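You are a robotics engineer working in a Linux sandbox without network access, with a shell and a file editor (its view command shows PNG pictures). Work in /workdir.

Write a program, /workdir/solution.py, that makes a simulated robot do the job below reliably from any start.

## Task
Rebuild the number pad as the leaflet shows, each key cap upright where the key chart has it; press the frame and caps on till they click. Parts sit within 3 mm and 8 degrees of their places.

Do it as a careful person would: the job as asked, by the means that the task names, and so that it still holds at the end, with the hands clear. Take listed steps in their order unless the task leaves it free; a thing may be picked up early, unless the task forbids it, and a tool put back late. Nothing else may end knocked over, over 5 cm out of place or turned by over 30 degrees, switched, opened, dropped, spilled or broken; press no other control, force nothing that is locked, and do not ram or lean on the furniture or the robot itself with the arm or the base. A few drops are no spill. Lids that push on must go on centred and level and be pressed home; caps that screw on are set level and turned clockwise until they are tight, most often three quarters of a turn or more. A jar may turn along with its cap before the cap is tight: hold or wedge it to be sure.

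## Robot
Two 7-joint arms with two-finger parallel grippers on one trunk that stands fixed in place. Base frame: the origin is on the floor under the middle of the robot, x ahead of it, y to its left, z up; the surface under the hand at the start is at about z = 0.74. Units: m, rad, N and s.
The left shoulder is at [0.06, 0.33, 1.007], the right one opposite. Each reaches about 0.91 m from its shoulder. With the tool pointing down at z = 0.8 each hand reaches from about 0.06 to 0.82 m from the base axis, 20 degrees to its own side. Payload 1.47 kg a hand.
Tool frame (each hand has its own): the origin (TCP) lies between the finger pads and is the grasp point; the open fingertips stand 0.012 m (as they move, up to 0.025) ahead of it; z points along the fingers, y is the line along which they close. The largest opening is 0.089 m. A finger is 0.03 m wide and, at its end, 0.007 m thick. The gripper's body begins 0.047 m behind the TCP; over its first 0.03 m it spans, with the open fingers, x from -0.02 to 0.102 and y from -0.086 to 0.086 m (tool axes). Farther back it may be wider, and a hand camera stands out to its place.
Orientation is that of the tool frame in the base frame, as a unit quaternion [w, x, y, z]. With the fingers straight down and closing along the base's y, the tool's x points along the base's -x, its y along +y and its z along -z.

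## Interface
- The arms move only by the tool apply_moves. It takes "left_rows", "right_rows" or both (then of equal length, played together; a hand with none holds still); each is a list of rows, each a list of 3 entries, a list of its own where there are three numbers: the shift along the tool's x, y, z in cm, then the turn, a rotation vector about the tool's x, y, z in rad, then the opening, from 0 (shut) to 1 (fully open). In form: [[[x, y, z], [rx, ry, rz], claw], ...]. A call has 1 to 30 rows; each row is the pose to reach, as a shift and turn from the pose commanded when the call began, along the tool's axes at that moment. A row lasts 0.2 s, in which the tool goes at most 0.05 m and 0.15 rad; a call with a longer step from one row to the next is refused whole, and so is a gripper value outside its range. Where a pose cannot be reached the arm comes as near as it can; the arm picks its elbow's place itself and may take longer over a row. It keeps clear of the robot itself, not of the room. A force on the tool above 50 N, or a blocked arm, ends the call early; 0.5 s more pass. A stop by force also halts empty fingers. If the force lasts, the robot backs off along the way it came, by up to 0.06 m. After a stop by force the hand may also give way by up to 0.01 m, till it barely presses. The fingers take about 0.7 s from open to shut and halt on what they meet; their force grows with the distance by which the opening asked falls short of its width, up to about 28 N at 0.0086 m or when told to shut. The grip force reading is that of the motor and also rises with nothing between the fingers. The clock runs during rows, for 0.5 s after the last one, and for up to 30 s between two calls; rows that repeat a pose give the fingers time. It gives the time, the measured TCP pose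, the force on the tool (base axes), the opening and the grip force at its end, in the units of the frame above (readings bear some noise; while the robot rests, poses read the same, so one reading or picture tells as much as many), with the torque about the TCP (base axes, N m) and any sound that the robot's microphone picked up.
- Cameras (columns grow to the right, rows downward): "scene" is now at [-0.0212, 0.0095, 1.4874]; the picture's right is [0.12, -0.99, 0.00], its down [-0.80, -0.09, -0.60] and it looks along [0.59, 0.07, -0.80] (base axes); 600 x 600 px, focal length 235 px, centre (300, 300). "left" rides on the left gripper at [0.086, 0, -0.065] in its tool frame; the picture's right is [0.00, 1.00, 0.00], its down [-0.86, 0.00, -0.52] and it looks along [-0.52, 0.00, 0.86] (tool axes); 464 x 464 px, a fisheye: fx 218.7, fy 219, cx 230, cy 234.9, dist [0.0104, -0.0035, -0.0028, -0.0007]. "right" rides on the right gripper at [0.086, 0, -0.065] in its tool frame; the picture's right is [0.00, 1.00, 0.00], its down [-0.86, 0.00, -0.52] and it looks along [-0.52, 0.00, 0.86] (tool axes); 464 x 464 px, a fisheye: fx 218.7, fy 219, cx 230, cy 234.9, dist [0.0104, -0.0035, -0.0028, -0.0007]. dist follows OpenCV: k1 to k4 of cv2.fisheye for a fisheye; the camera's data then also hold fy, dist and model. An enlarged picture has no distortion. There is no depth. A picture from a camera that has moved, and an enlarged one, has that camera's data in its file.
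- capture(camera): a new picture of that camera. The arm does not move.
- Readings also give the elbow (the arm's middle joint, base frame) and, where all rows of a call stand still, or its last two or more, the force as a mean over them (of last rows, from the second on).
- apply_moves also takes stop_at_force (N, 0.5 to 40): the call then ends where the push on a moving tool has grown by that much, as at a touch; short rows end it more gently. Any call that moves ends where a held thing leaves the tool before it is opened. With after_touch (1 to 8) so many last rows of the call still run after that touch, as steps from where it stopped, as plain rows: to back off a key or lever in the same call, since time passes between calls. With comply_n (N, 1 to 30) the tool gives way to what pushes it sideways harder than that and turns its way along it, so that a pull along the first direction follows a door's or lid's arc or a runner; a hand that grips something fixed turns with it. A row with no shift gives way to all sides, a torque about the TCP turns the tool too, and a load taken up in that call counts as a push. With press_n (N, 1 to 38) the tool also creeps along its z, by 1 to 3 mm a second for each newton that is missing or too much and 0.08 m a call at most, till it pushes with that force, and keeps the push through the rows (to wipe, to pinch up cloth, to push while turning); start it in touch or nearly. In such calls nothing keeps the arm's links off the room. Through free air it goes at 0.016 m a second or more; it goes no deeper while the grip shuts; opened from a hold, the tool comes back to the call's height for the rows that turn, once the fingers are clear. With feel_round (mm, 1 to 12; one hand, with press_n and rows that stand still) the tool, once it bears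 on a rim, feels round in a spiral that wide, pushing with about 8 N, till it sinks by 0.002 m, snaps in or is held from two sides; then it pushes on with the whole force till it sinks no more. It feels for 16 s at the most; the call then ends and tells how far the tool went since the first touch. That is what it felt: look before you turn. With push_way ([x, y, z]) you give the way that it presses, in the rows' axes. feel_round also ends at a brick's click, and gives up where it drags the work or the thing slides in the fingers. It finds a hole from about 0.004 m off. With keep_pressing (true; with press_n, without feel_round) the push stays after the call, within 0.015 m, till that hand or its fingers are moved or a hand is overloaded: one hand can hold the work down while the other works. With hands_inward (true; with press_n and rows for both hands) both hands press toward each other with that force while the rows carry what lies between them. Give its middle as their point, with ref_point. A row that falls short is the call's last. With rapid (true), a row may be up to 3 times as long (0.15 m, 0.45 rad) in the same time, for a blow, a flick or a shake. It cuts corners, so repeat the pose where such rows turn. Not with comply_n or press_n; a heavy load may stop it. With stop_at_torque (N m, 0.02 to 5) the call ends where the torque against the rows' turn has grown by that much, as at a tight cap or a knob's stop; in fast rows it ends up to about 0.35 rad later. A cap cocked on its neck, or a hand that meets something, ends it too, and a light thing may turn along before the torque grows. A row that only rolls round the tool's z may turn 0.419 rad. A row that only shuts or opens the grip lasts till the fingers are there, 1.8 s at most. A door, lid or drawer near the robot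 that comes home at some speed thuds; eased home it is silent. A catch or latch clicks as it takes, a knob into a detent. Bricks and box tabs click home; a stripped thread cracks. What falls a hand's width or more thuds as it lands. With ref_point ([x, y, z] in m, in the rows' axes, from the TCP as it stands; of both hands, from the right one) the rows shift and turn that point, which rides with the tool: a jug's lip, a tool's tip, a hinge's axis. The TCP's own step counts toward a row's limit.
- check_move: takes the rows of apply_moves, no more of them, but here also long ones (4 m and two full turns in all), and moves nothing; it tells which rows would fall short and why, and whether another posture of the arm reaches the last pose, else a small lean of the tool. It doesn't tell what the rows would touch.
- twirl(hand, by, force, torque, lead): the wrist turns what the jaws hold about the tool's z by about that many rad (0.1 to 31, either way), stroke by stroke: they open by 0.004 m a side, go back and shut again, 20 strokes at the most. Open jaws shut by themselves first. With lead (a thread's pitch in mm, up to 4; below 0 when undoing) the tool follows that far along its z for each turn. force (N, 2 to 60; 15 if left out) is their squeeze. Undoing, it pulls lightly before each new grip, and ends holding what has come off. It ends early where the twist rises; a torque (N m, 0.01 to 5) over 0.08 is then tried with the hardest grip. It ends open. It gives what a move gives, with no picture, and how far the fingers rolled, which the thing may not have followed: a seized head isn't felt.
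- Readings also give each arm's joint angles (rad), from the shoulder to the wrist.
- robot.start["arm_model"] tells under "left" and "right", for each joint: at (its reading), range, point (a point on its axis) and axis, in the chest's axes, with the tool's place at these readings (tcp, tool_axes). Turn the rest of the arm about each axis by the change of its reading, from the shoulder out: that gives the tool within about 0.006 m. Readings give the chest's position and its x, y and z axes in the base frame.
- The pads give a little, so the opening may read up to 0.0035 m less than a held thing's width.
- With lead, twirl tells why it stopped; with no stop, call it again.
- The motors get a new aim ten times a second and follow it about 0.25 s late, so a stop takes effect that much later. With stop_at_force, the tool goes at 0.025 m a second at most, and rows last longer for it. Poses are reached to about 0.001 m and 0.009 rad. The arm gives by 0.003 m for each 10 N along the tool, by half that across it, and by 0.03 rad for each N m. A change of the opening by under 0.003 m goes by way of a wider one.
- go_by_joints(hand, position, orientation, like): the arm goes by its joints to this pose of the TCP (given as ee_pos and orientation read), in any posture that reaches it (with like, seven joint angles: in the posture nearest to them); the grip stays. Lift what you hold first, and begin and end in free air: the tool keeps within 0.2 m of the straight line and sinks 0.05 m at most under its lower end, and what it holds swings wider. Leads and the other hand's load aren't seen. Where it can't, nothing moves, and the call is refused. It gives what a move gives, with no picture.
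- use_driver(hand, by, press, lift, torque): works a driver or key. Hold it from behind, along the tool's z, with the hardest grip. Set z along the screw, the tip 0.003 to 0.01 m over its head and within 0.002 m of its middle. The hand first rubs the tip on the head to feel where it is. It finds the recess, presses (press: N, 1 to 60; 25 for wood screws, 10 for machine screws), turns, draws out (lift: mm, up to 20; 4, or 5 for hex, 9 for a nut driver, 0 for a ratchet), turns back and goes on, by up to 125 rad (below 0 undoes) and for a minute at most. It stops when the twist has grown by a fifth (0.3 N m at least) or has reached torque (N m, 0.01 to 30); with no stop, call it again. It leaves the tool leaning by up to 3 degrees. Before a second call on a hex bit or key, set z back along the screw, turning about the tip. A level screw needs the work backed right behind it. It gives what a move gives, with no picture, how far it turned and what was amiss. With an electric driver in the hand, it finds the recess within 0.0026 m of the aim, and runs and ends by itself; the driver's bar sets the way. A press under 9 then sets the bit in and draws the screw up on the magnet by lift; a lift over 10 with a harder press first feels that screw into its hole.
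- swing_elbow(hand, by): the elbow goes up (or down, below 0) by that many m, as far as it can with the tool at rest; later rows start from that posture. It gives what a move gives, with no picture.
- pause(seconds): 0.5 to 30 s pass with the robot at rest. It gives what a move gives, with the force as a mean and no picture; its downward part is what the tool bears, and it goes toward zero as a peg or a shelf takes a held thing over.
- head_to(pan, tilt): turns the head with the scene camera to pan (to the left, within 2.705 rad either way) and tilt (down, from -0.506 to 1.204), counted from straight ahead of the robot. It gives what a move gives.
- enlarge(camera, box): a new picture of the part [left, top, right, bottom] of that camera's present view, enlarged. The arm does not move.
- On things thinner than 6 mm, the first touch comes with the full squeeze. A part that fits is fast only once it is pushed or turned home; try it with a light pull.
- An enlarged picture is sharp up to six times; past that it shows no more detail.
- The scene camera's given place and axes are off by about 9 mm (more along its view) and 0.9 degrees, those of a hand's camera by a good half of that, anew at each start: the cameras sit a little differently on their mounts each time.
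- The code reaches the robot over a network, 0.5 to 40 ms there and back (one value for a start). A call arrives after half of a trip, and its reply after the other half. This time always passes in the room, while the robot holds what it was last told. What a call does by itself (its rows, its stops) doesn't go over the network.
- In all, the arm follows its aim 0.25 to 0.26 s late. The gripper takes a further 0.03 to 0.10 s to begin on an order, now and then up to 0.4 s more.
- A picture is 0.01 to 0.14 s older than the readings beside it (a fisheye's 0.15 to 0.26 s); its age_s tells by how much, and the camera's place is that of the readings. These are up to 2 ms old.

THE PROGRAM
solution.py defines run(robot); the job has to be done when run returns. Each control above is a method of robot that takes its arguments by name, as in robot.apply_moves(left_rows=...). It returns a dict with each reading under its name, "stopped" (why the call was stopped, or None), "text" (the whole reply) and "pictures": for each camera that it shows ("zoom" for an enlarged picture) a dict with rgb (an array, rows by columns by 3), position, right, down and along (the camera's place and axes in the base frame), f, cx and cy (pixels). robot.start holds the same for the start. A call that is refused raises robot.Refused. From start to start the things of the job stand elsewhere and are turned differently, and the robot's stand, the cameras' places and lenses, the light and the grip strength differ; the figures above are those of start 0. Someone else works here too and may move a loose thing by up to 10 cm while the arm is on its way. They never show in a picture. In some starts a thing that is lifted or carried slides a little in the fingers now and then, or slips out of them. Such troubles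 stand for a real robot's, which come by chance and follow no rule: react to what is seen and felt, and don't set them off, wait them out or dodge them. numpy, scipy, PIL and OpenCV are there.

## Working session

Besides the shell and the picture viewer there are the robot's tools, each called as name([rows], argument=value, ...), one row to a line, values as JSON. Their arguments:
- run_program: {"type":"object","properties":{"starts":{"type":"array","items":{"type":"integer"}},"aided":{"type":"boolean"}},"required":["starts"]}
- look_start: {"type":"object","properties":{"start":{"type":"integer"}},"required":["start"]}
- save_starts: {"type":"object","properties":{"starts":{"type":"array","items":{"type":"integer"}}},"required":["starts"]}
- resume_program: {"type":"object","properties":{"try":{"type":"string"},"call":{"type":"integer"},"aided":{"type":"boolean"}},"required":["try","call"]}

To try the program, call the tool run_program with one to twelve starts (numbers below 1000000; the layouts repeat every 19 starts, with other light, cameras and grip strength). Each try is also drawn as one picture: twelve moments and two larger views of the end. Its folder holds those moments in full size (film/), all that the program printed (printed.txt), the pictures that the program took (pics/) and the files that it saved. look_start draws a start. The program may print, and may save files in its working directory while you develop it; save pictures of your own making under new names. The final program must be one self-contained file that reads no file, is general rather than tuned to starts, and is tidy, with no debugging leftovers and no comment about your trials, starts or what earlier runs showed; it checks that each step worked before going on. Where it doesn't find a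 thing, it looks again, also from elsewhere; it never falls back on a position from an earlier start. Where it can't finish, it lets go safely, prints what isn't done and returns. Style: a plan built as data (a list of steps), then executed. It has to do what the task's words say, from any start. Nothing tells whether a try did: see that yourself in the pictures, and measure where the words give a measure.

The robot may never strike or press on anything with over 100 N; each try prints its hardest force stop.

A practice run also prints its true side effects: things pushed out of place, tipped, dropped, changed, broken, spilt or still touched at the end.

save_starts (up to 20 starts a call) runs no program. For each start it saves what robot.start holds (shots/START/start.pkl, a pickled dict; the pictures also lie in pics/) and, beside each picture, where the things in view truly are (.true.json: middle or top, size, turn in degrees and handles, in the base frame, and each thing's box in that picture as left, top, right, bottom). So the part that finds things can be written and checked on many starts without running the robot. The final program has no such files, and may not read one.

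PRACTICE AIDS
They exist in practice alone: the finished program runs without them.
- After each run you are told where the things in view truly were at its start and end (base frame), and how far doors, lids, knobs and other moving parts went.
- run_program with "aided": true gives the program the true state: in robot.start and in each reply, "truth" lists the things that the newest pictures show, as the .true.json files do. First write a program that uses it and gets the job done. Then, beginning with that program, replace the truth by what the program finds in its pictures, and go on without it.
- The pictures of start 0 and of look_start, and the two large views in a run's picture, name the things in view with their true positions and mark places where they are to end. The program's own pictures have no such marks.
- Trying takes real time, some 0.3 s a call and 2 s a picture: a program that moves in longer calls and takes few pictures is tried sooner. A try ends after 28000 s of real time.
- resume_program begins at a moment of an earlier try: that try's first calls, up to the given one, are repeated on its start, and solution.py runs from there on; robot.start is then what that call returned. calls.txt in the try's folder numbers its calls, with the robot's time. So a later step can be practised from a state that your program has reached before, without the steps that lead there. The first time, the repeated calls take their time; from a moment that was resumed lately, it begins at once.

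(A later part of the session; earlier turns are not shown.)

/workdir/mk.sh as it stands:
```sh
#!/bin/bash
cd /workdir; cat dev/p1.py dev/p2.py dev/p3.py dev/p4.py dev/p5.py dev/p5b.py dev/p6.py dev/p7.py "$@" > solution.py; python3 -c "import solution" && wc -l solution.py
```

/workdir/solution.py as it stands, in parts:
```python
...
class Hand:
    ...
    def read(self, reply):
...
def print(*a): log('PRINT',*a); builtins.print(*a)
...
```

```bash
cd /workdir && cat dev/p6.py; sed -n 1,200p dev/p7.py
```

```text
# ------------------------------------------------------------------------------------------- grips

Grip = namedtuple("Grip", "tool width opening rank final")  # final: it also suits fitting the part to the pad
Pick = namedtuple("Pick", "cost hand grip")
Rescue = namedtuple("Rescue", "hand pinch grip spot")
ALONG, ACROSS = (0, np.pi), (np.pi / 2, -np.pi / 2)  # the fingers close along the part's y, or along its x
DETOURS = [(0, 0), (0.09, 0), (0.12, 0), (0.17, 0), (0.17, 0.1), (0.26, 0.1), (0.37, 0), (0.37, 0.15)]  # up to, inward
LOOK, LIFT = 0.085, 0.035  # how far above a part the hand stands to look at it, and to carry it


def grip_at(x, y, low, yaw, width, play, rank, lean=0.0, final=True):
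    """A grip in the part's frame, in mm: the fingertips come down to low, leaning about their line of closing."""
    axes = turn(0, 0, yaw) @ DOWN @ turn(0, lean, 0)
    shift = min(10, 25 * abs(lean))  # leaning fingers hold with their lower corner
    tips = np.array([x, y, low + (15 - shift) * abs(np.sin(lean))]) + np.sign(axes[2, 0]) * shift * axes[:, 0]
    tool = pose(tips * MM - tip_length(width * MM) * axes[:, 2], axes)
    return Grip(tool, width * MM, min((width + play) * MM, OPEN), rank + 4 * abs(lean), final and not lean)


@lru_cache
def grips(name):
    """The ways to hold a part."""
    leans = [0.15, -0.15, 0.3, -0.3, 0.45, -0.45, 0.6, -0.6, 0.75, -0.75]
    if name in KEYS:
        # The fingers keep off the cap's left neighbour, and high enough to clear the row behind.
        shifts = (5, 7) if any(name in row[1:] for row in CHART) else (0, -5, 5)
        low, width = 8 if name in CHART[0] else 6, 16.5
        sides = [(yaw, 18) for yaw in ALONG] + [(yaw, SHAPES[name].size[0] / MM) for yaw in ACROSS]
        return ([grip_at(x, 0, low, yaw, width, 18 - width + play, order / 4 + (play < 12))
                 for order, x in enumerate(shifts) for yaw in ALONG for play in (12, 7)]
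                + [grip_at(x * np.cos(yaw), x * np.sin(yaw), 2, yaw, width, play, bool(x) + (play < 12), lean, False)
                   for yaw, width in sides for play in (12, 7)
                   for x in (0, 7, -7) for lean in [0, *leans[:2 if x else None]]])
    low, width, spots = {"case": (2, 86, (0, 10, -10)), "board": (1, 59, (0, 20, -20, 40, -40)),
                         "frame": (3, 86.2, (0, 20, -20, 40, -40))}[name]
    found = [grip_at(0, y, low, yaw, width, 11, abs(y) / 20, lean) for y in spots for yaw in ACROSS for lean in [0, *leans[:6]]]
    if name == "board":
        found += [grip_at(0, y, 2.5, yaw, width, 11, 3) for y in spots for yaw in ACROSS]
    if name == "frame":
        found += [grip_at(0, 81, 15, yaw, 54, 12, 2.5, lean) for yaw in ACROSS for lean in [0, *leans[:6]]]
    return found


class Planner:
    """Chooses hands, grips, free spots and ways from what is known of the bench."""

    def __init__(self, bench, hands):
        self.bench, self.hands = bench, hands
        self.failures = Counter()  # by hand and grip

    def room_for(self, hand, tool, opening, heights, *besides, spare=4 * MM):
        """The clearance of the hand on its way down to that pose from these heights; negative if it can't go there."""
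        stops = [backed(tool, height) for height in heights]
        if not all(hand.reaches(stop, spare) for stop in (stops[0], stops[-1])):
            return -1.0
        points = gripper_skin(round(opening, 3))
        if mapped(tool, points[points[:, 2] < -0.02])[:, 2].min() < 8 * MM:
            return -1.0
        return min(self.bench.clearance(mapped(stop, points), *besides) for stop in stops)

    def room_to_pick(self, hand, name, grip, place):
        return self.room_for(hand, place @ grip.tool, grip.opening, (0, 0.012, 0.035, LOOK), name)

    def room_to_fit(self, hand, name, grip, case, spare=4 * MM):
        seat = case @ pose(SEATS[name])
        return self.room_for(hand, seat @ grip.tool, grip.opening, (0, LIFT), "case", name, spare=spare)

    def picks(self, name, place, final):
        """The ways to take the part from that place, best first; if final, those that can also fit it."""
        ranked = []
        for hand, grip in itertools.product(self.hands, grips(name)):
            if final and not grip.final:
                continue
            room = self.room_to_pick(hand, name, grip, place)
            if final and room > 0:
                room = min(room, self.room_to_fit(hand, name, grip, self.bench.places["case"]))
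            if room > 1.5 * MM:
                cost = (grip.rank + 15 * MM / room + 25 * max(0, hand.stretch(place @ grip.tool) - 0.58)
                        + 0.5 * hand.resting + self.failures[hand, id(grip)])
                ranked.append(Pick(cost, hand, grip))
        return sorted(ranked, key=lambda pick: pick.cost)

    def vantage(self, hand, middle, roll, ahead, side, height):
        """The pose from which to look down on a point, leaning and stepping aside as far as it takes; or None."""
        inward, away = hand.inward(middle), unit((middle - hand.rest[:3, 3] * [1, -1, 1]) * [1, 1, 0])
        for lean, shift in sorted(itertools.product(np.arange(-10, 14) / 20, np.arange(0, 0.13, 0.02)),
                                  key=lambda pair: abs(pair[0]) + 4 * pair[1]):
            tool = (pose(middle + shift * away, turn(*np.cross(UP, inward) * lean))
                    @ tool_at(0, 0, height, 0, 0, heading(inward) + roll) @ pose((ahead, side, 0)))
            if self.room_for(hand, tool, OPEN, (0,)) > 0.03:
                return tool
        return None

    def rescue(self, name, random):
        """A hand, a pinch, a grip and a spot with which a cap can be taken from anywhere and laid in the open."""
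        place = self.bench.places[name]
        options = pinches(name, place, Terrain(self.bench, place[:3, 3], name))
        for pinch in sorted(options, key=lambda pinch: pinch.cost * random.uniform(1, 1.1)):
            for hand in sorted(self.hands, key=lambda hand: hand.resting):
                if all(self.room_for(hand, raised(pinch.tool, height), pinch.opening, (0,), *self.bench.places) > 0
                       for height in (0, LOOK)):
                    grip = Grip(pinch.lay, None, pinch.opening + 0.01, 0, False)
                    spot = self.open_spot(name, hand, grip, hand.posture(pinch.tool))
                    if spot is not None:
                        return Rescue(hand, pinch, grip, spot)
        return None

    def open_spot(self, name, hand, grip, joints):
        """A spot near the cap with ample room, turned so that the arm needs little change from these joint angles."""
        for spot in self.free_spots(name, self.bench.places[name], margin=0.04):
            if hand.stretch(spot @ tool_at(0, 0, 0.03, 0, 0, 0)) < REACH - 0.04:
                turned = [spot @ lying(0, 0, yaw) for yaw in np.radians(range(0, 360, 30))]
                postures = [(hand.posture(spot @ grip.tool), spot) for spot in turned
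                            if self.room_to_pick(hand, name, grip, spot) > 5 * MM]
                bent = [(norm(other - joints), spot) for other, spot in postures if other[5] > 0.4]  # at the wrist
                if bent:
                    return min(bent, key=lambda option: option[0])[1]
        return None

    def presser(self, spot):
        """A hand, and the pose in which its shut fingertips rest on that spot of the pad."""
        for lean in (0, 0.1, 0.2):
            options = [(hand, pose(spot[:3, 3], turn(*np.cross(UP, hand.inward(spot[:3, 3])) * lean))
                        @ tool_at(0, 0, tip_length(0), 0, 0, heading(spot[:, 0]) + yaw))
                       for hand in self.hands for yaw in ALONG]
            for hand, tool in sorted(options, key=lambda option: option[0].resting * 4 + apart(option[0].tool, option[1])[1]):
                if self.room_for(hand, tool, 0, (0, 0.04), "case") > 0:
                    return hand, tool
        raise Trouble("no hand can press there")

    def handy(self, name, place):
        """Whether the part would be easy to take from there and fit."""
        return any(pick.cost < 2.5 for pick in self.picks(name, place, final=True))

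    def workable(self, case, names, spare):
        """Whether all these parts could be fitted with the case lying there."""
        return all(any(self.room_to_fit(hand, name, grip, case, spare) > 4 * MM
                       for grip in grips(name) if grip.final and grip.rank < 1 for hand in self.hands) for name in names)

    def free_spots(self, name, near, *besides, margin=None):
        """Places for the part with a margin round it, nearest first."""
        grid = np.stack(np.meshgrid(np.arange(0.38, 0.72, 0.01), np.arange(-0.32, 0.33, 0.01)), -1).reshape(-1, 2)
        for spot in grid[np.argsort(norm(grid - near[:2, 3], axis=1))]:
            place = lying(*spot, heading(near[:, 0]))
            room = self.bench.clearance(mapped(place, self.bench.shapes[name].skin), name, *besides)
            if room > (margin or (0.027 if name in KEYS else 0.018)):
                yield place

    def spot_for(self, name, near, hand, grip, suits):
        """The nearest free spot that suits and where this hand can set the part down with this grip; or None."""
        return next((spot for spot in self.free_spots(name, near)
                     if self.room_to_pick(hand, name, grip, spot) > 5 * MM and suits(spot)), None)

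    def way(self, hand, goal):
        """Postures to go through to the goal: the lowest way that keeps clear of everything."""
        last, points = hand.posture(goal), hand.skin()
        if last is None:
            raise Trouble(f"a pose is out of the {hand.side} arm's reach")

        def clearance(joints):
            tool, pivots, _ = hand.forward(joints)
            body = mapped(tool, points)
            return min(self.bench.clearance(body), body[:, 2].min(), *pivots[2:, 1] - WALL_SIDE)

        def above(tool, joints, level, inward):
            found = hand.posture(hand.within_reach(raised(tool, max(0, level - tool[2, 3])), inward * (tool[0, 3] > 0.5)))
            return found if found is None else np.r_[found[:6], np.clip(joints[6] + wrap(found[6] - joints[6]), -3, 3)]

        need = min(0.014, clearance(hand.joints), clearance(last)) - 3 * MM
        hub = np.r_[hand.posture(hand.hub)[:6], (hand.joints[6] + last[6]) / 2]
        for margin, via, (level, inward) in itertools.product((need, min(need, 0)), ([], [hub]), DETOURS):
            stops = [hand.joints, above(hand.tool, hand.joints, level, inward), *via,
                     above(goal, last, level, inward), last]
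            way = None if any(stop is None for stop in stops) else self.hops(hand, stops)
            if way is not None and all(
                    clearance(joints) > margin for one, other in zip([hand.joints] + way, way)
                    for joints in np.linspace(one, other, 3 + int(np.abs(other - one) @ [25, 25, 20, 20, 10, 10, 6]))):
                return way
        raise Trouble(f"there is no clear way for the {hand.side} hand")

    @staticmethod
    def hops(hand, stops):
        """Cuts the legs between the postures so short that the joints keep the tool near the straight line."""
        way = []
        for one, other in zip(stops, stops[1:]):
            start, end = hand.forward(one)[0], hand.forward(other)[0]
            if apart(start, end)[0] < 4 * MM and abs(one[6] - other[6]) < 0.05 and apart(start, end)[1] < 0.05:
                continue
            unrolled = tool_at(*tool_numbers(end)[:5], tool_numbers(start)[5])
            between = tool_way(start, unrolled, 0.14 if min(start[2, 3], end[2, 3]) < 0.14 else 0.35, 0.4)
            for tool, roll in zip(between, np.linspace(one[6], other[6], len(between) + 1)[1:]):
                joints = hand.posture(tool)
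                if joints is None:
                    return None
                way.append(np.r_[joints[:6], roll])
        return way[:-1] + [stops[-1]]


# --------------------------------------------------------------------------------------------- job

PARTS = ["board", "frame", *KEYS]  # in the leaflet's order
STATIONS = [("left", 0.6, 0.2), ("left", 0.6, -0.02), ("right", 0.6, -0.2),  # these three show the whole bench
            ("right", 0.5, 0.03), ("right", 0.5, -0.26), ("left", 0.5, 0.28), ("left", 0.66, 0.1)]
STANCES = [(-2.3, -0.045, 0, 0.12), (0, -0.045, 0.07, 0.12), (0, -0.045, 0, 0.2), (0, -0.045, -0.07, 0.12),
           (2.3, -0.045, 0, 0.12)]  # for calibrating
NEARBY = box(60, 60, 0, 20)
PLATE_ONLY = Shape(17.7, (96, 198), SHAPES["case"].boxes, [PLATE])

# How a part is fitted: the height to line it up at, the push, how far short of its seat the fingers may leave it,
# and where the fingertips press it home.
Fitting = namedtuple("Fitting", "approach force short spots")
FITTINGS = {"board": Fitting(0.012, 9, 3 * MM, []), "frame": Fitting(0.021, 16, 3.3 * MM, [(0, 0.081), (0, -0.083)]),
            **{key: Fitting(0.015, 9, (6 if key in CHART[0] else 4) * MM, [(0, 0)]) for key in KEYS}}


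class Job:
    def __init__(self, robot):
        self.robot = robot
        self.hands = {side: Hand(robot, side) for side in ("left", "right")}
        self.bench = Bench()
        self.planner = Planner(self.bench, list(self.hands.values()))
        self.wanted = []  # what a survey has to find
        self.fitted = []
        self.unsure = set()  # fitted, but not yet known to be home
        self.carried = None  # name, grip and former place of the part in a hand
        self.strays = {}  # parts that may lie anyhow, and about where
        self.random = np.random.default_rng(0)

    # ---- moving

    def get_ready(self):
        """Swings the elbows inward; the right arm, next to the wall, goes by way of the middle."""
        left, right = self.hands.values()
        for hand in (left, right):
            if hand is right and not right.resting:
                right.hop(tool_at(0.43, -0.02, 0.34, 0, 0, np.pi + 0.7), np.array([0, 0.02, 0.7, 1.7, 0, 1.43, 0]))
            hand.hop(hand.rest, hand.posture(hand.rest))

    def travel(self, hand, goal):
        """Takes the hand through free air to the goal, with the other one out of the way."""
        for other in self.hands.values():
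            if other is not hand and not other.resting and goal is not hand.rest:
                self.travel(other, other.rest)
        distance, angle = apart(hand.tool, goal)
        if distance < 0.02 and angle < 0.2:
            return hand.go(goal)
        *way, last = self.planner.way(hand, goal)
        for joints in way:
            hand.hop(hand.forward(joints)[0], joints)
        hand.hop(goal, last)

    def clear_hands(self):
        for hand in self.hands.values():
            if not hand.resting:
                self.travel(hand, hand.rest)

    # ---- looking

    def picture_of(self, hand, shape, place, margin):
        return hand.photograph(mapped(place, corners(widened(shape.bounds, margin))))

    def survey(self, names):
        """Finds all these parts."""
        self.wanted = list(names)
        if missing := self.take_stock():
            raise Trouble(f"nothing is seen of {', '.join(missing)}")

    def take_stock(self):
        """Looks over the bench from above for the wanted parts and maps what else is on it. Tells which are missing."""
        former, bench = self.bench, Bench(self.bench.shapes)
        for count, (side, x, y) in enumerate(STATIONS):
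            if count >= 3 and set(self.wanted) <= set(bench.places):
                break
            hand = self.hands[side]
            tool = tool_at(0, 0, 0, -0.25 * hand.sign, 0, hand.sign * np.pi / 2)
            self.travel(hand, pose([x, y, 0.4] - mapped(tool, hand.mount[:3, 3]), tool[:3, :3]))
            hand.set_fingers(OPEN)
            self.scan(hand, bench, hand.photograph(corners(box(720, 520, 0, 0)) + [x + 0.01, y + 0.025 * hand.sign, 0]))
        missing = [name for name in self.wanted if name not in bench.places]
        bench.note_changes(former, complete=not missing)
        bench.map_room()
        self.bench = self.planner.bench = bench
        return missing

    def scan(self, hand, bench, view):
        """Takes a closer look at everything in the view that could be a part not found yet."""
        for name in [name for name in self.wanted if name not in KEYS and name not in bench.places]:
            shape = {name: bench.shapes[name]}
            rough = search(view, shape, lying(*view.camera[:2, 3], 0), 0.33, ALL_ROUND, 4 * MM)[0]
            if rough.score > 0.3:
                close = self.picture_of(hand, shape[name], rough.place, 0.035)
                freedom = ANYHOW if hand.mount is hand.given_mount else ON_BENCH
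                match = recognise(close, shape, rough.place, 0.035, np.r_[NEARLY, NEARLY + np.pi], freedom, hand.screens())
                if match:
                    bench.places[name] = lying(*match.place[:2, 3], heading(match.place[:, 0]))
        unexplained, caps = ~bench.sort_cells(view)[0], {name: SHAPES[name] for name in self.wanted if name in KEYS}
        for _ in range(3):
            known = len(bench.places)
            for spot, span in bench.blobs(unexplained & ~bench.outlines(view.camera[:3, 3])):
                if set(caps) <= set(bench.places) or bench.bare[bench.disc(spot, 4 * MM)].min(initial=1) > 0:
                    continue
                close = hand.photograph(corners(box(30 + 2 * span / MM, 30 + 2 * span / MM, 0, 13)) + [*spot, 0])
                match = recognise(close, caps, lying(*spot, 0), max(span - 5 * MM, 0.012), ALL_ROUND)
                if match and match.name not in bench.places:
                    bench.places[match.name] = match.place
                else:
                    unexplained &= ~bench.disc(spot, span)
            if len(bench.places) == known:
                break
        bench.enter(view)

    def feel_bench(self):
        """Touches a bare spot of the bench with each hand to learn its height."""
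        levels = []
        for hand in self.hands.values():
            tools = (tool_at(*spot, tip_length(0), 0, 0, hand.sign * np.pi / 2)
                     for spot in self.bench.bare_spots([0.45, 0.1 * hand.sign]))
            tool = next((tool for tool in tools if self.planner.room_for(hand, tool, 0, (0, 0.1)) > 0.015), None)
            if tool is None:
                raise Trouble("there is no bare spot on the bench")
            self.travel(hand, raised(tool, 0.1))
            hand.go(raised(tool, 0.025), opening=0)
            if hand.move(raised(tool, -0.025), step=1.5 * MM, stop=3):
                raise Trouble("the bench is not felt where it should be")
            hand.settle()
            levels.append(hand.reading[2, 3] - tip_length(0))
            hand.go(raised(tool, 0.025), step=0.01)
            hand.go(raised(tool, 0.1), opening=OPEN)
        if np.ptp(levels) > 2 * MM:
            raise Trouble("the hands feel the bench at different heights")
        for hand, level in zip(self.hands.values(), levels):
            hand.aim, hand.level = raised(hand.aim, hand.level - level), level

    def stand_over(self, hand, middle, *stance):
        tool = self.planner.vantage(hand, middle, *stance)
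        if tool is None:
            raise Trouble(f"the {hand.side} hand has no room to look down from")
        self.travel(hand, tool)

    def nearer_hand(self, point):
        return self.hands["left" if point[1] > 0 else "right"]

    def calibrate(self, side):
        """Finds where the camera truly sits on the hand, from several views of the case."""
        hand, case, shape = self.hands[side], self.bench.places["case"], SHAPES["case"]
        views, places = [], []
        for stance in STANCES:
            self.stand_over(hand, case[:3, 3], *stance)
            views.append(self.picture_of(hand, shape, case, 0.025))
            rough = max((search(views[-1], {"case": shape}, raised(case, height), 0.04, NEARLY, 2 * MM)[0]
                         for height in np.linspace(-0.03, 0.03, 7)), key=lambda match: match.score)
            places.append(fit(views[-1], shape, rough.place, 5 * MM, ANYHOW, hand.screens())[0])
        for model, reach in ((shape, 3 * MM), (PLATE_ONLY, 1.5 * MM)):
            hand.mount, case, _ = mount_from(hand, views, places)
            places, shares = zip(*(fit(view, model, case, reach, ANYHOW, [(view.tool, gripper_blocks(OPEN))])
                                   for view in views))
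        hand.mount, case, miss = mount_from(hand, views, places)
        if miss > 0.9 * MM or min(shares) < 0.7:
            hand.mount = hand.given_mount
            raise Trouble(f"the {side} camera's views of the case don't agree")
        self.bench.places["case"] = case

    def measure_case(self):
        """Takes a close look at the case from above."""
        hand = self.nearer_hand(self.bench.places["case"][:3, 3])
        self.stand_over(hand, self.bench.places["case"][:3, 3], 0, -0.045, 0, 0.15)
        self.inspect(hand, "case")
        return hand

    def inspect(self, hand, name):
        """Looks at a part from close by. Tells whether it lies about as was thought."""
        thought = self.bench.places[name]
        view = self.picture_of(hand, self.bench.shapes[name], thought, 0.012)
        rivals = [key for key in KEYS if key in self.wanted] if name in KEYS else [name]
        turns = SQUARELY if name in KEYS else NEARLY
        match = recognise(view, {rival: self.bench.shapes[rival] for rival in rivals}, thought, 0.01, turns, screens=hand.screens())
        if match is None or match.name != name:
            raise Trouble(f"{name} is not where it was")
        self.bench.places[name] = match.place
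        distance, angle = apart(thought, match.place)
        return distance < 5 * MM and angle < 0.15

    def check_pad(self, hand, name):
        """Measures where the case lies, from what shows of it round the held part."""
        shape, thought = self.bench.shapes["case"], self.bench.places["case"]
        around = np.clip(corners(box(110, 110, -12, 12)) + SEATS[name], *widened(shape.bounds, 3 * MM))
        view = hand.photograph(mapped(thought, around if name in KEYS else corners(shape.bounds)), widest=1.0)
        place, share = fit(view, shape, thought, 2 * MM, screens=hand.screens())
        if share < 0.55:
            raise Trouble("the pad is not where it was")
        if name != "board":  # which hides too much of the case for an exact measure
            self.bench.places["case"] = place

    def check_grip(self, hand):
        """Measures how the part sits in the fingers."""
        self.check_hold(hand)
```

```bash
cd /workdir && sed -n 200,600p dev/p7.py
```

```text
        self.check_hold(hand)
        view = hand.photograph(mapped(hand.tool @ hand.grip, corners(widened(hand.held.bounds, 0.008))), widest=1.2)
        guess = thought = view.tool @ hand.grip
        if hand.held.legend:
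            guess = search(view, {"held": hand.held}, thought, 0.008, [0], 0.25 * MM)[0].place
        slack = max(0.7 * MM, apart(guess, thought)[0]) if hand.held.legend else 3 * MM
        place, share = fit(view, hand.held, guess, (1 if hand.held.legend else 4) * MM,
                           np.array([2 * slack, 2 * slack, slack, 0.04, 0.04, 0.03]), hand.screens()[:1])
        distance, angle = apart(place, view.tool @ inv(self.carried[1].tool))
        if share < 0.5 or angle > 0.15 or distance > 9 * MM:
            raise Trouble(f"{self.carried[0]} sits badly in the fingers")
        hand.grip = inv(view.tool) @ place

    # ---- handling

    def pick_up(self, name, pick, lift=LIFT):
        """Looks at the part once more, grips it and lifts it. Tells whether that worked."""
        _, hand, grip = pick
        self.travel(hand, hand.within_reach(backed(self.bench.places[name] @ grip.tool, LOOK * (1 if name in KEYS else 1.5))))
        if not self.inspect(hand, name):
            return False
        tool = self.bench.places[name] @ grip.tool
        above = backed(tool, self.bench.shapes[name].size[2] + 4 * MM)
        hand.go(backed(above, 0.015), opening=grip.opening)
        hand.align(above)
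        if hand.move(tool, step=2.5 * MM, stop=4):
            hand.set_fingers(0)
            if -4.5 * MM < hand.gap - grip.width < 2 * MM:
                self.carried = name, grip, self.bench.places.pop(name)
                hand.held, hand.grip = self.bench.shapes[name], inv(grip.tool)
                hand.go(backed(tool, lift), step=0.015)
                self.check_hold(hand)
                return True
            hand.set_fingers(grip.opening)
        self.planner.failures[hand, id(grip)] += 1
        hand.go(backed(hand.aim, LOOK))
        return False

    def check_hold(self, hand):
        if hand.gap < self.carried[1].width - 7 * MM:
            raise Trouble(f"{self.carried[0]} has slipped out of the fingers")

    def release(self, hand, play, height):
        hand.set_fingers(hand.gap + play)
        hand.held = hand.grip = self.carried = None
        hand.go(backed(hand.aim, min(height, 0.02)), step=0.01)
        hand.go(backed(hand.aim, max(height - 0.02, 0)))

    def set_down(self, hand, spot, lift=LIFT):
        name, grip, _ = self.carried
        tool = spot @ grip.tool
        self.travel(hand, backed(tool, lift))
        self.check_hold(hand)
        if hand.move(backed(tool, 0.008), step=4 * MM, stop=6):
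            hand.move(raised(tool, -1 * MM), step=1.5 * MM, stop=3)
        self.bench.places[name] = spot
        if name in self.strays:
            self.strays[name] = spot[:3, 3]
        self.release(hand, 0.01, LOOK)

    def move_aside(self, name, suits):
        """Puts the part on a free spot that suits, unless a closer look changes the picture."""
        here = self.bench.places[name]
        for pick in self.planner.picks(name, here, final=False)[:8]:
            spot = self.planner.spot_for(name, here, pick.hand, pick.grip, suits)
            if spot is not None:
                lift = 0.01 if name == "case" else LIFT
                if self.pick_up(name, pick, lift):
                    self.set_down(pick.hand, spot, lift)
                return
        if name in KEYS:
            self.strays[name] = here[:3, 3]
        raise Trouble(f"no hand can get at {name} where it lies")

    def bring_case_near(self):
        """Moves the case a little nearer if the hands could not stand upright over all of it."""
        left = [name for name in PARTS if name in self.wanted]
        for _ in range(8):
            if self.planner.workable(self.bench.places["case"], left, 3 * MM):
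                return
            goal = next((spot for spot in self.planner.free_spots("case", self.bench.places["case"], *KEYS)
                         if self.planner.workable(spot, left, 10 * MM)), None)
            if goal is None:
                break

            def gap(name, place):
                return distance_to(mapped(place, SHAPES[name].skin), goal, SHAPES["case"].bounds)

            cap = next((key for key in KEYS if key in left and gap(key, self.bench.places[key]) < 0.022), None)
            if cap:
                self.move_aside(cap, lambda spot: gap(cap, spot) > 0.04)
            else:
                self.move_aside("case", lambda spot: self.planner.workable(spot, left, 8 * MM))
                self.measure_case()
        raise Trouble("the case cannot be brought within reach")

    def fetch(self, name):
        """Takes the part in a grip with which it can be fitted, if need be by way of a handier spot."""
        for _ in range(6):
            picks = self.planner.picks(name, self.bench.places[name], final=True)
            if not picks:
                self.move_aside(name, lambda spot: self.planner.handy(name, spot))
            elif self.pick_up(name, picks[0]):
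                return picks[0].hand
        raise Trouble(f"{name} could not be gripped")

    def seat(self, name):
        return self.bench.places["case"] @ pose(SEATS[name])

    def insert(self, hand, name):
        """Lowers the held part onto its seat, feeling for the way in if it catches."""
        fitting = FITTINGS[name]

        def tool(height):
            return raised(self.seat(name) @ inv(hand.grip), height)

        def seated():
            self.check_hold(hand)
            return hand.tool[2, 3] < tool(fitting.short)[2, 3]

        self.travel(hand, tool(LIFT))
        for attempt in range(4):
            self.check_grip(hand)
            hand.go(tool(fitting.approach + 4 * MM), step=5 * MM, stop=4)
            self.check_pad(hand, name)
            hand.align(tool(fitting.approach))
            self.check_hold(hand)
            if name in KEYS:
                hand.move(tool(1.5 * MM), step=1.5 * MM, stop=4)
            else:
                hand.push(tool(0), fitting.force)
            if not seated() and (attempt or name not in KEYS):
                hand.feel_round(fitting.force)
            if seated():
                return
            hand.go(raised(hand.aim, 0.022), step=0.01)
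        raise Trouble(f"{name} does not go onto its seat")

    def note_fitted(self, name, fitted):
        source, target = (self.wanted, self.fitted) if fitted else (self.fitted, self.wanted)
        source.remove(name)
        target.append(name)
        self.unsure.add(name)
        self.bench.shapes["case"] = pad_with(tuple(self.fitted))

    def clicks_owing(self):
        """How many of the fitted parts have not been heard to click, or have been heard to come loose."""
        return sum(name != "board" for name in self.fitted) - sum(hand.clicks for hand in self.hands.values())

    def press(self, name, force):
        """Presses the part home with the shut fingertips."""
        for spot in FITTINGS[name].spots:
            top = max(high[2] for low, high in SHAPES[name].blocks if ((low[:2] <= spot) & (spot <= high[:2])).all())
            hand, tool = self.planner.presser(self.seat(name) @ pose((*spot, top)))
            self.travel(hand, raised(tool, 0.03))
            hand.go(raised(tool, 0.02), opening=0)
            hand.align(raised(tool, 0.01))
            hand.push(tool, force)
            hand.go(raised(hand.aim, 0.04), step=0.02)

    def sits_home(self, hand, name):
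        """Whether the part is seen on its seat."""
        seat, shape = self.seat(name), SHAPES[name]
        view = self.picture_of(hand, shape, seat, 0.008)
        screens = hand.screens() + [(self.bench.places["case"], self.bench.shapes["case"].blocks)] * (name not in KEYS)
        if name in KEYS:
            match = recognise(view, {key: SHAPES[key] for key in KEYS}, seat, 0.005, SQUARELY, screens=screens)
            place = match.place if match and match.name == name else None
        else:
            place, share = fit(view, shape, seat, 3 * MM, screens=screens)
            place = place if share > 0.55 else None
        return place is not None and apart(place, seat)[0] < 2.2 * MM and apart(place, seat)[1] < np.radians(7.5)

    def secure(self, name):
        """Presses the part till it clicks, and the others too if a click is owing; then looks how it sits."""
        for attempt in range(3):
            for part in self.fitted[::-1] if attempt else [name]:
                if self.clicks_owing() > 0 or not attempt and name in KEYS:
                    self.press(part, FITTINGS[part].force * (1 + attempt / 2))
            hand = min(self.hands.values(), key=lambda hand: hand.resting)
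            if attempt or name not in KEYS:
                hand = self.measure_case()
            else:
                self.travel(hand, hand.within_reach(raised(hand.aim, 0.13 - hand.aim[2, 3])))
            if self.sits_home(hand, name) and self.clicks_owing() <= 0:
                return self.unsure.remove(name)
        if name != "frame" or self.clicks_owing() > 0:
            self.note_fitted(name, False)
            self.strays[name] = self.seat(name)[:3, 3]
        raise Trouble(f"{name} does not sit home")

    def install(self, last):
        """Fits a part, and before it any that had to come off again, and makes sure that each is home."""
        for name in PARTS[:PARTS.index(last) + 1]:
            if name not in self.fitted:
                self.bring_case_near()
                hand = self.fetch(name)
                self.insert(hand, name)
                self.note_fitted(name, True)
                self.release(hand, 4 * MM if name in KEYS else 9 * MM, 0.03)
            if name in self.unsure:
                self.secure(name)

    def check_all(self):
        """Looks the finished pad over, and sees to whatever is not in its place."""
        hand = self.measure_case()
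        self.unsure |= {name for name in self.fitted[1:] if not self.sits_home(hand, name)}
        self.install(PARTS[-1])

    # ---- putting things right

    def look_round(self, name, frame, region):
        """Looks from four sides for a part with its middle in a box in that frame. Gives the match and the views."""
        middle = mapped(frame, region.mean(0))
        hand, views = self.nearer_hand(middle), []
        for roll in sorted((-2.3, -0.8, 0.8, 2.3), reverse=hand.joints[6] < 0):
            tool = self.planner.vantage(hand, middle, roll, 0, 0, 0.12 if name in KEYS else 0.18)
            if tool is not None:
                self.travel(hand, tool)
                hand.set_fingers(OPEN)
                views.append(hand.photograph(mapped(frame, corners(widened(region, SHAPES[name].size.max() * 0.7)))))
        if len(views) < 2:
            return Match(0, name, frame), views
        return locate(views, Terrain(self.bench, middle, name), name, frame, region, self.random), views

    def trace(self, name):
        """About where a fallen part is: at something new on the bench, on the pad, or near where it was lost."""
        lost, surveyed = self.strays[name], self.bench.places.pop(name, None)
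        leads = [(0, surveyed, NEARBY)] * (surveyed is not None) + [(1, lying(*lost[:2], 0), box(160, 160, 0, 20))]
        if name in KEYS:
            leads += [(0.25, self.bench.places["case"], widened(self.bench.shapes["case"].bounds, 0.025))]
            leads += [(norm(spot - lost), pose(spot), NEARBY) for spot in self.bench.oddities]
        matches = []
        for _, frame, region in sorted(leads, key=lambda lead: lead[0]):
            matches.append(self.look_round(name, frame, region)[0])
            if matches[-1].score > 0.3:
                break
        return max(matches, key=lambda match: match.score).place

    def sight(self, name):
        """Makes out how a fallen part lies. Tells whether it lies upright on the bench, where it can be taken."""
        shape = SHAPES[name]
        middle = mapped(self.bench.places.pop(name), shape.middle)
        (score, _, place), views = self.look_round(name, pose(middle - NEARBY.mean(0)), NEARBY)
        if score < 0.08:
            raise Trouble(f"nothing is seen of {name}")
        self.bench.places[name], middle = place, mapped(place, shape.middle)
        if name not in KEYS:
            matches = [recognise(view, {name: shape}, place, 0.01, np.r_[NEARLY, NEARLY + np.pi], ANYHOW,
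                                 [(view.tool, gripper_blocks(OPEN))]) for view in views]
            if any(matches):
                self.bench.places[name] = max(filter(None, matches), key=lambda match: match.score).place
            return middle[2] < shape.middle[2] + 2 * MM
        if middle[2] > 0.012:
            return False
        caps = {key: SHAPES[key] for key in KEYS if key in self.wanted}
        match = next(filter(None, (recognise(view, caps, lying(*middle[:2], 0), 5 * MM, ALL_ROUND) for view in views)), None)
        if match:
            self.bench.places[name] = match.place
        elif place[2, 2] > 0.9:  # no legend shows, so it lies face down
            self.bench.places[name] = place @ pose(2 * shape.middle, DOWN)
        return bool(match and self.planner.picks(name, match.place, final=False))

    def pinch(self, name, rescue):
        """Takes up a cap from wherever it is and lays it down in the open, turned toward upright."""
        (hand, pinch, grip, spot), place = rescue, self.bench.places[name]
        top = mapped(place, SHAPES[name].skin)[:, 2].max()
        clear = top + 3 * MM - mapped(pinch.tool, gripper_skin(round(pinch.opening, 3)))[:, 2].min()
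        self.travel(hand, raised(pinch.tool, LOOK))
        hand.go(raised(pinch.tool, clear + 0.012), opening=pinch.opening)
        hand.align(raised(pinch.tool, clear))
        if not hand.move(pinch.tool, step=2 * MM, stop=4):
            hand.go(raised(hand.aim, 1.5 * MM))
        if hand.tool[2, 3] < pinch.tool[2, 3] + 3 * MM:
            hand.set_fingers(0)
        if 8 * MM < hand.gap < pinch.opening - 2 * MM:
            self.carried = name, grip._replace(width=hand.gap), spot
            hand.held, hand.grip = SHAPES[name], inv(pinch.tool) @ self.bench.places.pop(name)
            hand.go(raised(pinch.tool, LIFT), step=0.01)
            self.set_down(hand, spot)
        else:
            hand.set_fingers(pinch.opening)
            hand.go(raised(hand.aim, LOOK), step=0.02)

    def free_cap(self, name, patience):
        """Pinches a fallen cap. Where the fingers get too little hold, the last fitted cap next to it comes off first."""
        rescue, last = self.planner.rescue(name, self.random), self.fitted[-1] if self.fitted else None
        if (last in KEYS and apart(self.seat(last), self.bench.places[name])[0] < 0.04
                and (rescue is None or rescue.pinch.cost > patience)):
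            self.note_fitted(last, False)
            self.bench.places[last] = self.seat(last)
            self.strays[last] = self.seat(last)[:3, 3]
            name, rescue = last, self.planner.rescue(last, self.random)
        if rescue is None:
            raise Trouble(f"no hand can get at {name}")
        self.pinch(name, rescue)

    def retrieve(self, name):
        """Finds a fallen part and lays it upright on the bench."""
        if name in KEYS:
            self.measure_case()
        self.bench.places[name] = self.trace(name)
        for attempt in range(7):
            if self.sight(name):
                del self.strays[name]
                return
            if name in KEYS:
                self.free_cap(name, 20 - 2 * attempt)
            else:
                self.move_aside(name, lambda spot: True)
        raise Trouble(f"{name} cannot be laid upright")

    def free_hands(self):
        """Draws the hands back and sets down what they hold."""
        for hand in self.hands.values():
            hand.settled = False
            hand.settle()
            hand.aim = hand.tool
            if hand.held and hand.gap < self.carried[1].width - 7 * MM:
                self.strays[self.carried[0]] = (hand.tool @ hand.grip)[:3, 3]
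                hand.held = hand.grip = self.carried = None
            if hand.tool[2, 3] < 0.1:
                hand.move(raised(hand.aim, 0.1 - hand.tool[2, 3]), step=0.015)
            if hand.held:
                name, grip, former = self.carried
                spot = self.planner.spot_for(name, former, hand, grip, lambda spot: True)
                self.set_down(hand, former if spot is None else spot)

    def let_go(self):
        """Lowers whatever a hand still holds till it touches, and opens the fingers."""
        for hand in self.hands.values():
            if hand.held:
                hand.move(raised(hand.aim, -hand.aim[2, 3]), step=2 * MM, stop=3)
                self.release(hand, 0.01, LOOK)

    def recover(self):
        """Frees the hands, takes stock of the bench afresh and retrieves what has fallen."""
        self.free_hands()
        missing = self.take_stock()
        for name in PARTS:
            if name in missing or name in self.strays:
                self.strays.setdefault(name, self.bench.places.get(name, self.seat(name))[:3, 3])
                self.retrieve(name)
                missing = self.take_stock()
        if missing:
            raise Trouble(f"nothing is seen of {', '.join(missing)}")
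        if len(self.wanted) > 1:
            self.measure_case()


# -------------------------------------------------------------------------------------------- plan

Step = namedtuple("Step", "aim action arguments")
PLAN = [
    Step("bring the arms into their working postures", Job.get_ready, ()),
    Step("find the case", Job.survey, (["case"],)),
    Step("feel the bench's height", Job.feel_bench, ()),
    Step("calibrate the left camera", Job.calibrate, ("left",)),
    Step("calibrate the right camera", Job.calibrate, ("right",)),
    Step("find all parts", Job.survey, (["case", *PARTS],)),
    Step("measure where the case lies", Job.measure_case, ()),
    Step("set the switch board on the case's pegs", Job.install, ("board",)),
    Step("press the frame on", Job.install, ("frame",)),
    *(Step(f"press on the cap {key}", Job.install, (key,)) for key in KEYS),
    Step("check the finished pad", Job.check_all, ()),
    Step("take the hands clear", Job.clear_hands, ()),
]
GIVING_UP = [Step("set down what is held", Job.free_hands, ()), Step("let go", Job.let_go, ()), PLAN[-1]]
ATTEMPTS = 8


def carry_out(job, step, remedy=None):
    """Does one step, applying the remedy and trying again after each trouble. Tells whether it got done."""
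    for attempt in range(ATTEMPTS):
        try:
            if attempt and remedy:
                remedy(job)
            step.action(job, *step.arguments)
            return True
        except (Trouble, job.robot.Refused) as trouble:
            print(f"Trouble while trying to {step.aim}: {trouble}.")
    return False


def run(robot):
    job = Job(robot)
    for index, step in enumerate(PLAN):
        if not carry_out(job, step, Job.recover):
            for last in GIVING_UP:
                carry_out(job, last)
            print("Not done:", "; ".join(step.aim for step in PLAN[index:-1] or PLAN[index:]) + ".")
            return
    print("The number pad is rebuilt.")
```

```bash
cd /workdir && ./mk.sh && cp solution.py /tmp/before.py && awk 'length>120 {print FILENAME":"FNR": "length": "$0}' dev/p*.py; python3 - <<'E'
import ast,collections
src=open('/workdir/solution.py').read(); t=ast.parse(src)
defs=collections.Counter(); uses=collections.Counter()
for n in ast.walk(t):
    if isinstance(n,(ast.FunctionDef,ast.ClassDef)): defs[n.name]+=1
    elif isinstance(n,ast.Name): (uses if isinstance(n.ctx,ast.Load) else defs)[n.id]+=1
    elif isinstance(n,ast.Attribute): (uses if isinstance(n.ctx,ast.Load) else defs)[n.attr]+=1
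    elif isinstance(n,ast.alias): defs[n.asname or n.name]+=1
print([d for d in defs if not uses[d]])
for f in ast.walk(t):
    if isinstance(f,ast.FunctionDef):
        loads={n.id for n in ast.walk(f) if isinstance(n,ast.Name) and isinstance(n.ctx,ast.Load)}
        st={n.id for n in ast.walk(f) if isinstance(n,ast.Name) and isinstance(n.ctx,ast.Store)}|{a.arg for a in f.args.args}
        un=st-loads-{'_','self'}
        if un: print(f.name,un)
E
grep -n -P '^\s*$' solution.py | awk -F: 'NR>2 && $1==p+1 && p==q+1 {print "3 blanks at",$1} {q=p;p=$1}'; grep -n -B3 '^# ----' solution.py | head -80
```

```text
1744 solution.py
dev/p2.py:121: 121:     "frame": Shape(12.8, (96, 198), [(box(12.2, 188.2, 0, 12.8, x=-37), CREAM), (box(12.2, 188.2, 0, 12.8, x=37), CREAM),
dev/p5b.py:54: 121:     shades = np.vstack([np.outer(np.geomspace(0.2, 1.15, 12), colour), np.add.outer([30, 60], np.multiply(colour, 0.8))])
dev/p5b.py:125: 121:         axes = Rotation.from_rotvec(varied * random.normal(size=middles.shape) * 2 / shape.size.max()).as_matrix() @ axes
dev/p5b.py:173: 123:             tool = pose(middle + axes @ [0, (across.min() + across.max()) / 2, -tip] + turn(0, 0, yaw)[:, 0] * shift, axes)
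dev/p6.py:38: 128:     found = [grip_at(0, y, low, yaw, width, 11, abs(y) / 20, lean) for y in spots for yaw in ACROSS for lean in [0, *leans[:6]]]
dev/p6.py:128: 126:             for hand, tool in sorted(options, key=lambda option: option[0].resting * 4 + apart(option[0].tool, option[1])[1]):
dev/p6.py:140: 121:                        for grip in grips(name) if grip.final and grip.rank < 1 for hand in self.hands) for name in names)
dev/p6.py:168: 122:             found = hand.posture(hand.within_reach(raised(tool, max(0, level - tool[2, 3])), inward * (tool[0, 3] > 0.5)))
dev/p7.py:97: 123:                 match = recognise(close, shape, rough.place, 0.035, np.r_[NEARLY, NEARLY + np.pi], freedom, hand.screens())
dev/p7.py:180: 132:         match = recognise(view, {rival: self.bench.shapes[rival] for rival in rivals}, thought, 0.01, turns, screens=hand.screens())
dev/p7.py:218: 126:         self.travel(hand, hand.within_reach(backed(self.bench.places[name] @ grip.tool, LOOK * (1 if name in KEYS else 1.5))))
dev/p7.py:456: 125:         match = next(filter(None, (recognise(view, caps, lying(*middle[:2], 0), 5 * MM, ALL_ROUND) for view in views)), None)
dev/p7.py:485: 122:         """Pinches a fallen cap. Where the fingers get too little hold, the last fitted cap next to it comes off first."""
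['run', '__init__', '_']
3 blanks at 137
22-    """A step did not come out as it should have."""
23-
24-
25:# ---------------------------------------------------------------------------------------- geometry
--
135-
136-
137-
138:# ------------------------------------------------------------------------------------------ shapes
--
271-    """The case with these parts fitted to it."""
272-    return pad_with(names[:-1]).carrying(SHAPES[names[-1]], SEATS[names[-1]]) if names else SHAPES["case"]
273-
274:# ------------------------------------------------------------------------------------------- hands
--
544-                                   flags=cv2.INTER_LINEAR | cv2.WARP_INVERSE_MAP)
545-
546-
547:# ------------------------------------------------------------------------------------------ vision
--
654-    return mount(best.x), lying(*best.x[6:]), np.abs(best.fun[:-6]).max() * 0.3 * MM
655-
656-
657:# ------------------------------------------------------------------------------------------- bench
--
773-        return nearest
774-
775-
776:# ------------------------------------------------------------------------------------ fallen parts
--
954-                yield Pinch(cost + 150 * MM ** 2 / hold + abs(lean) + (play < 10), tool, (width + play) * MM, lay)
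955-
956-
957:# ------------------------------------------------------------------------------------------- grips
--
1152-        return way[:-1] + [stops[-1]]
1153-
1154-
1155:# --------------------------------------------------------------------------------------------- job
--
1699-            self.measure_case()
1700-
1701-
1702:# -------------------------------------------------------------------------------------------- plan
```

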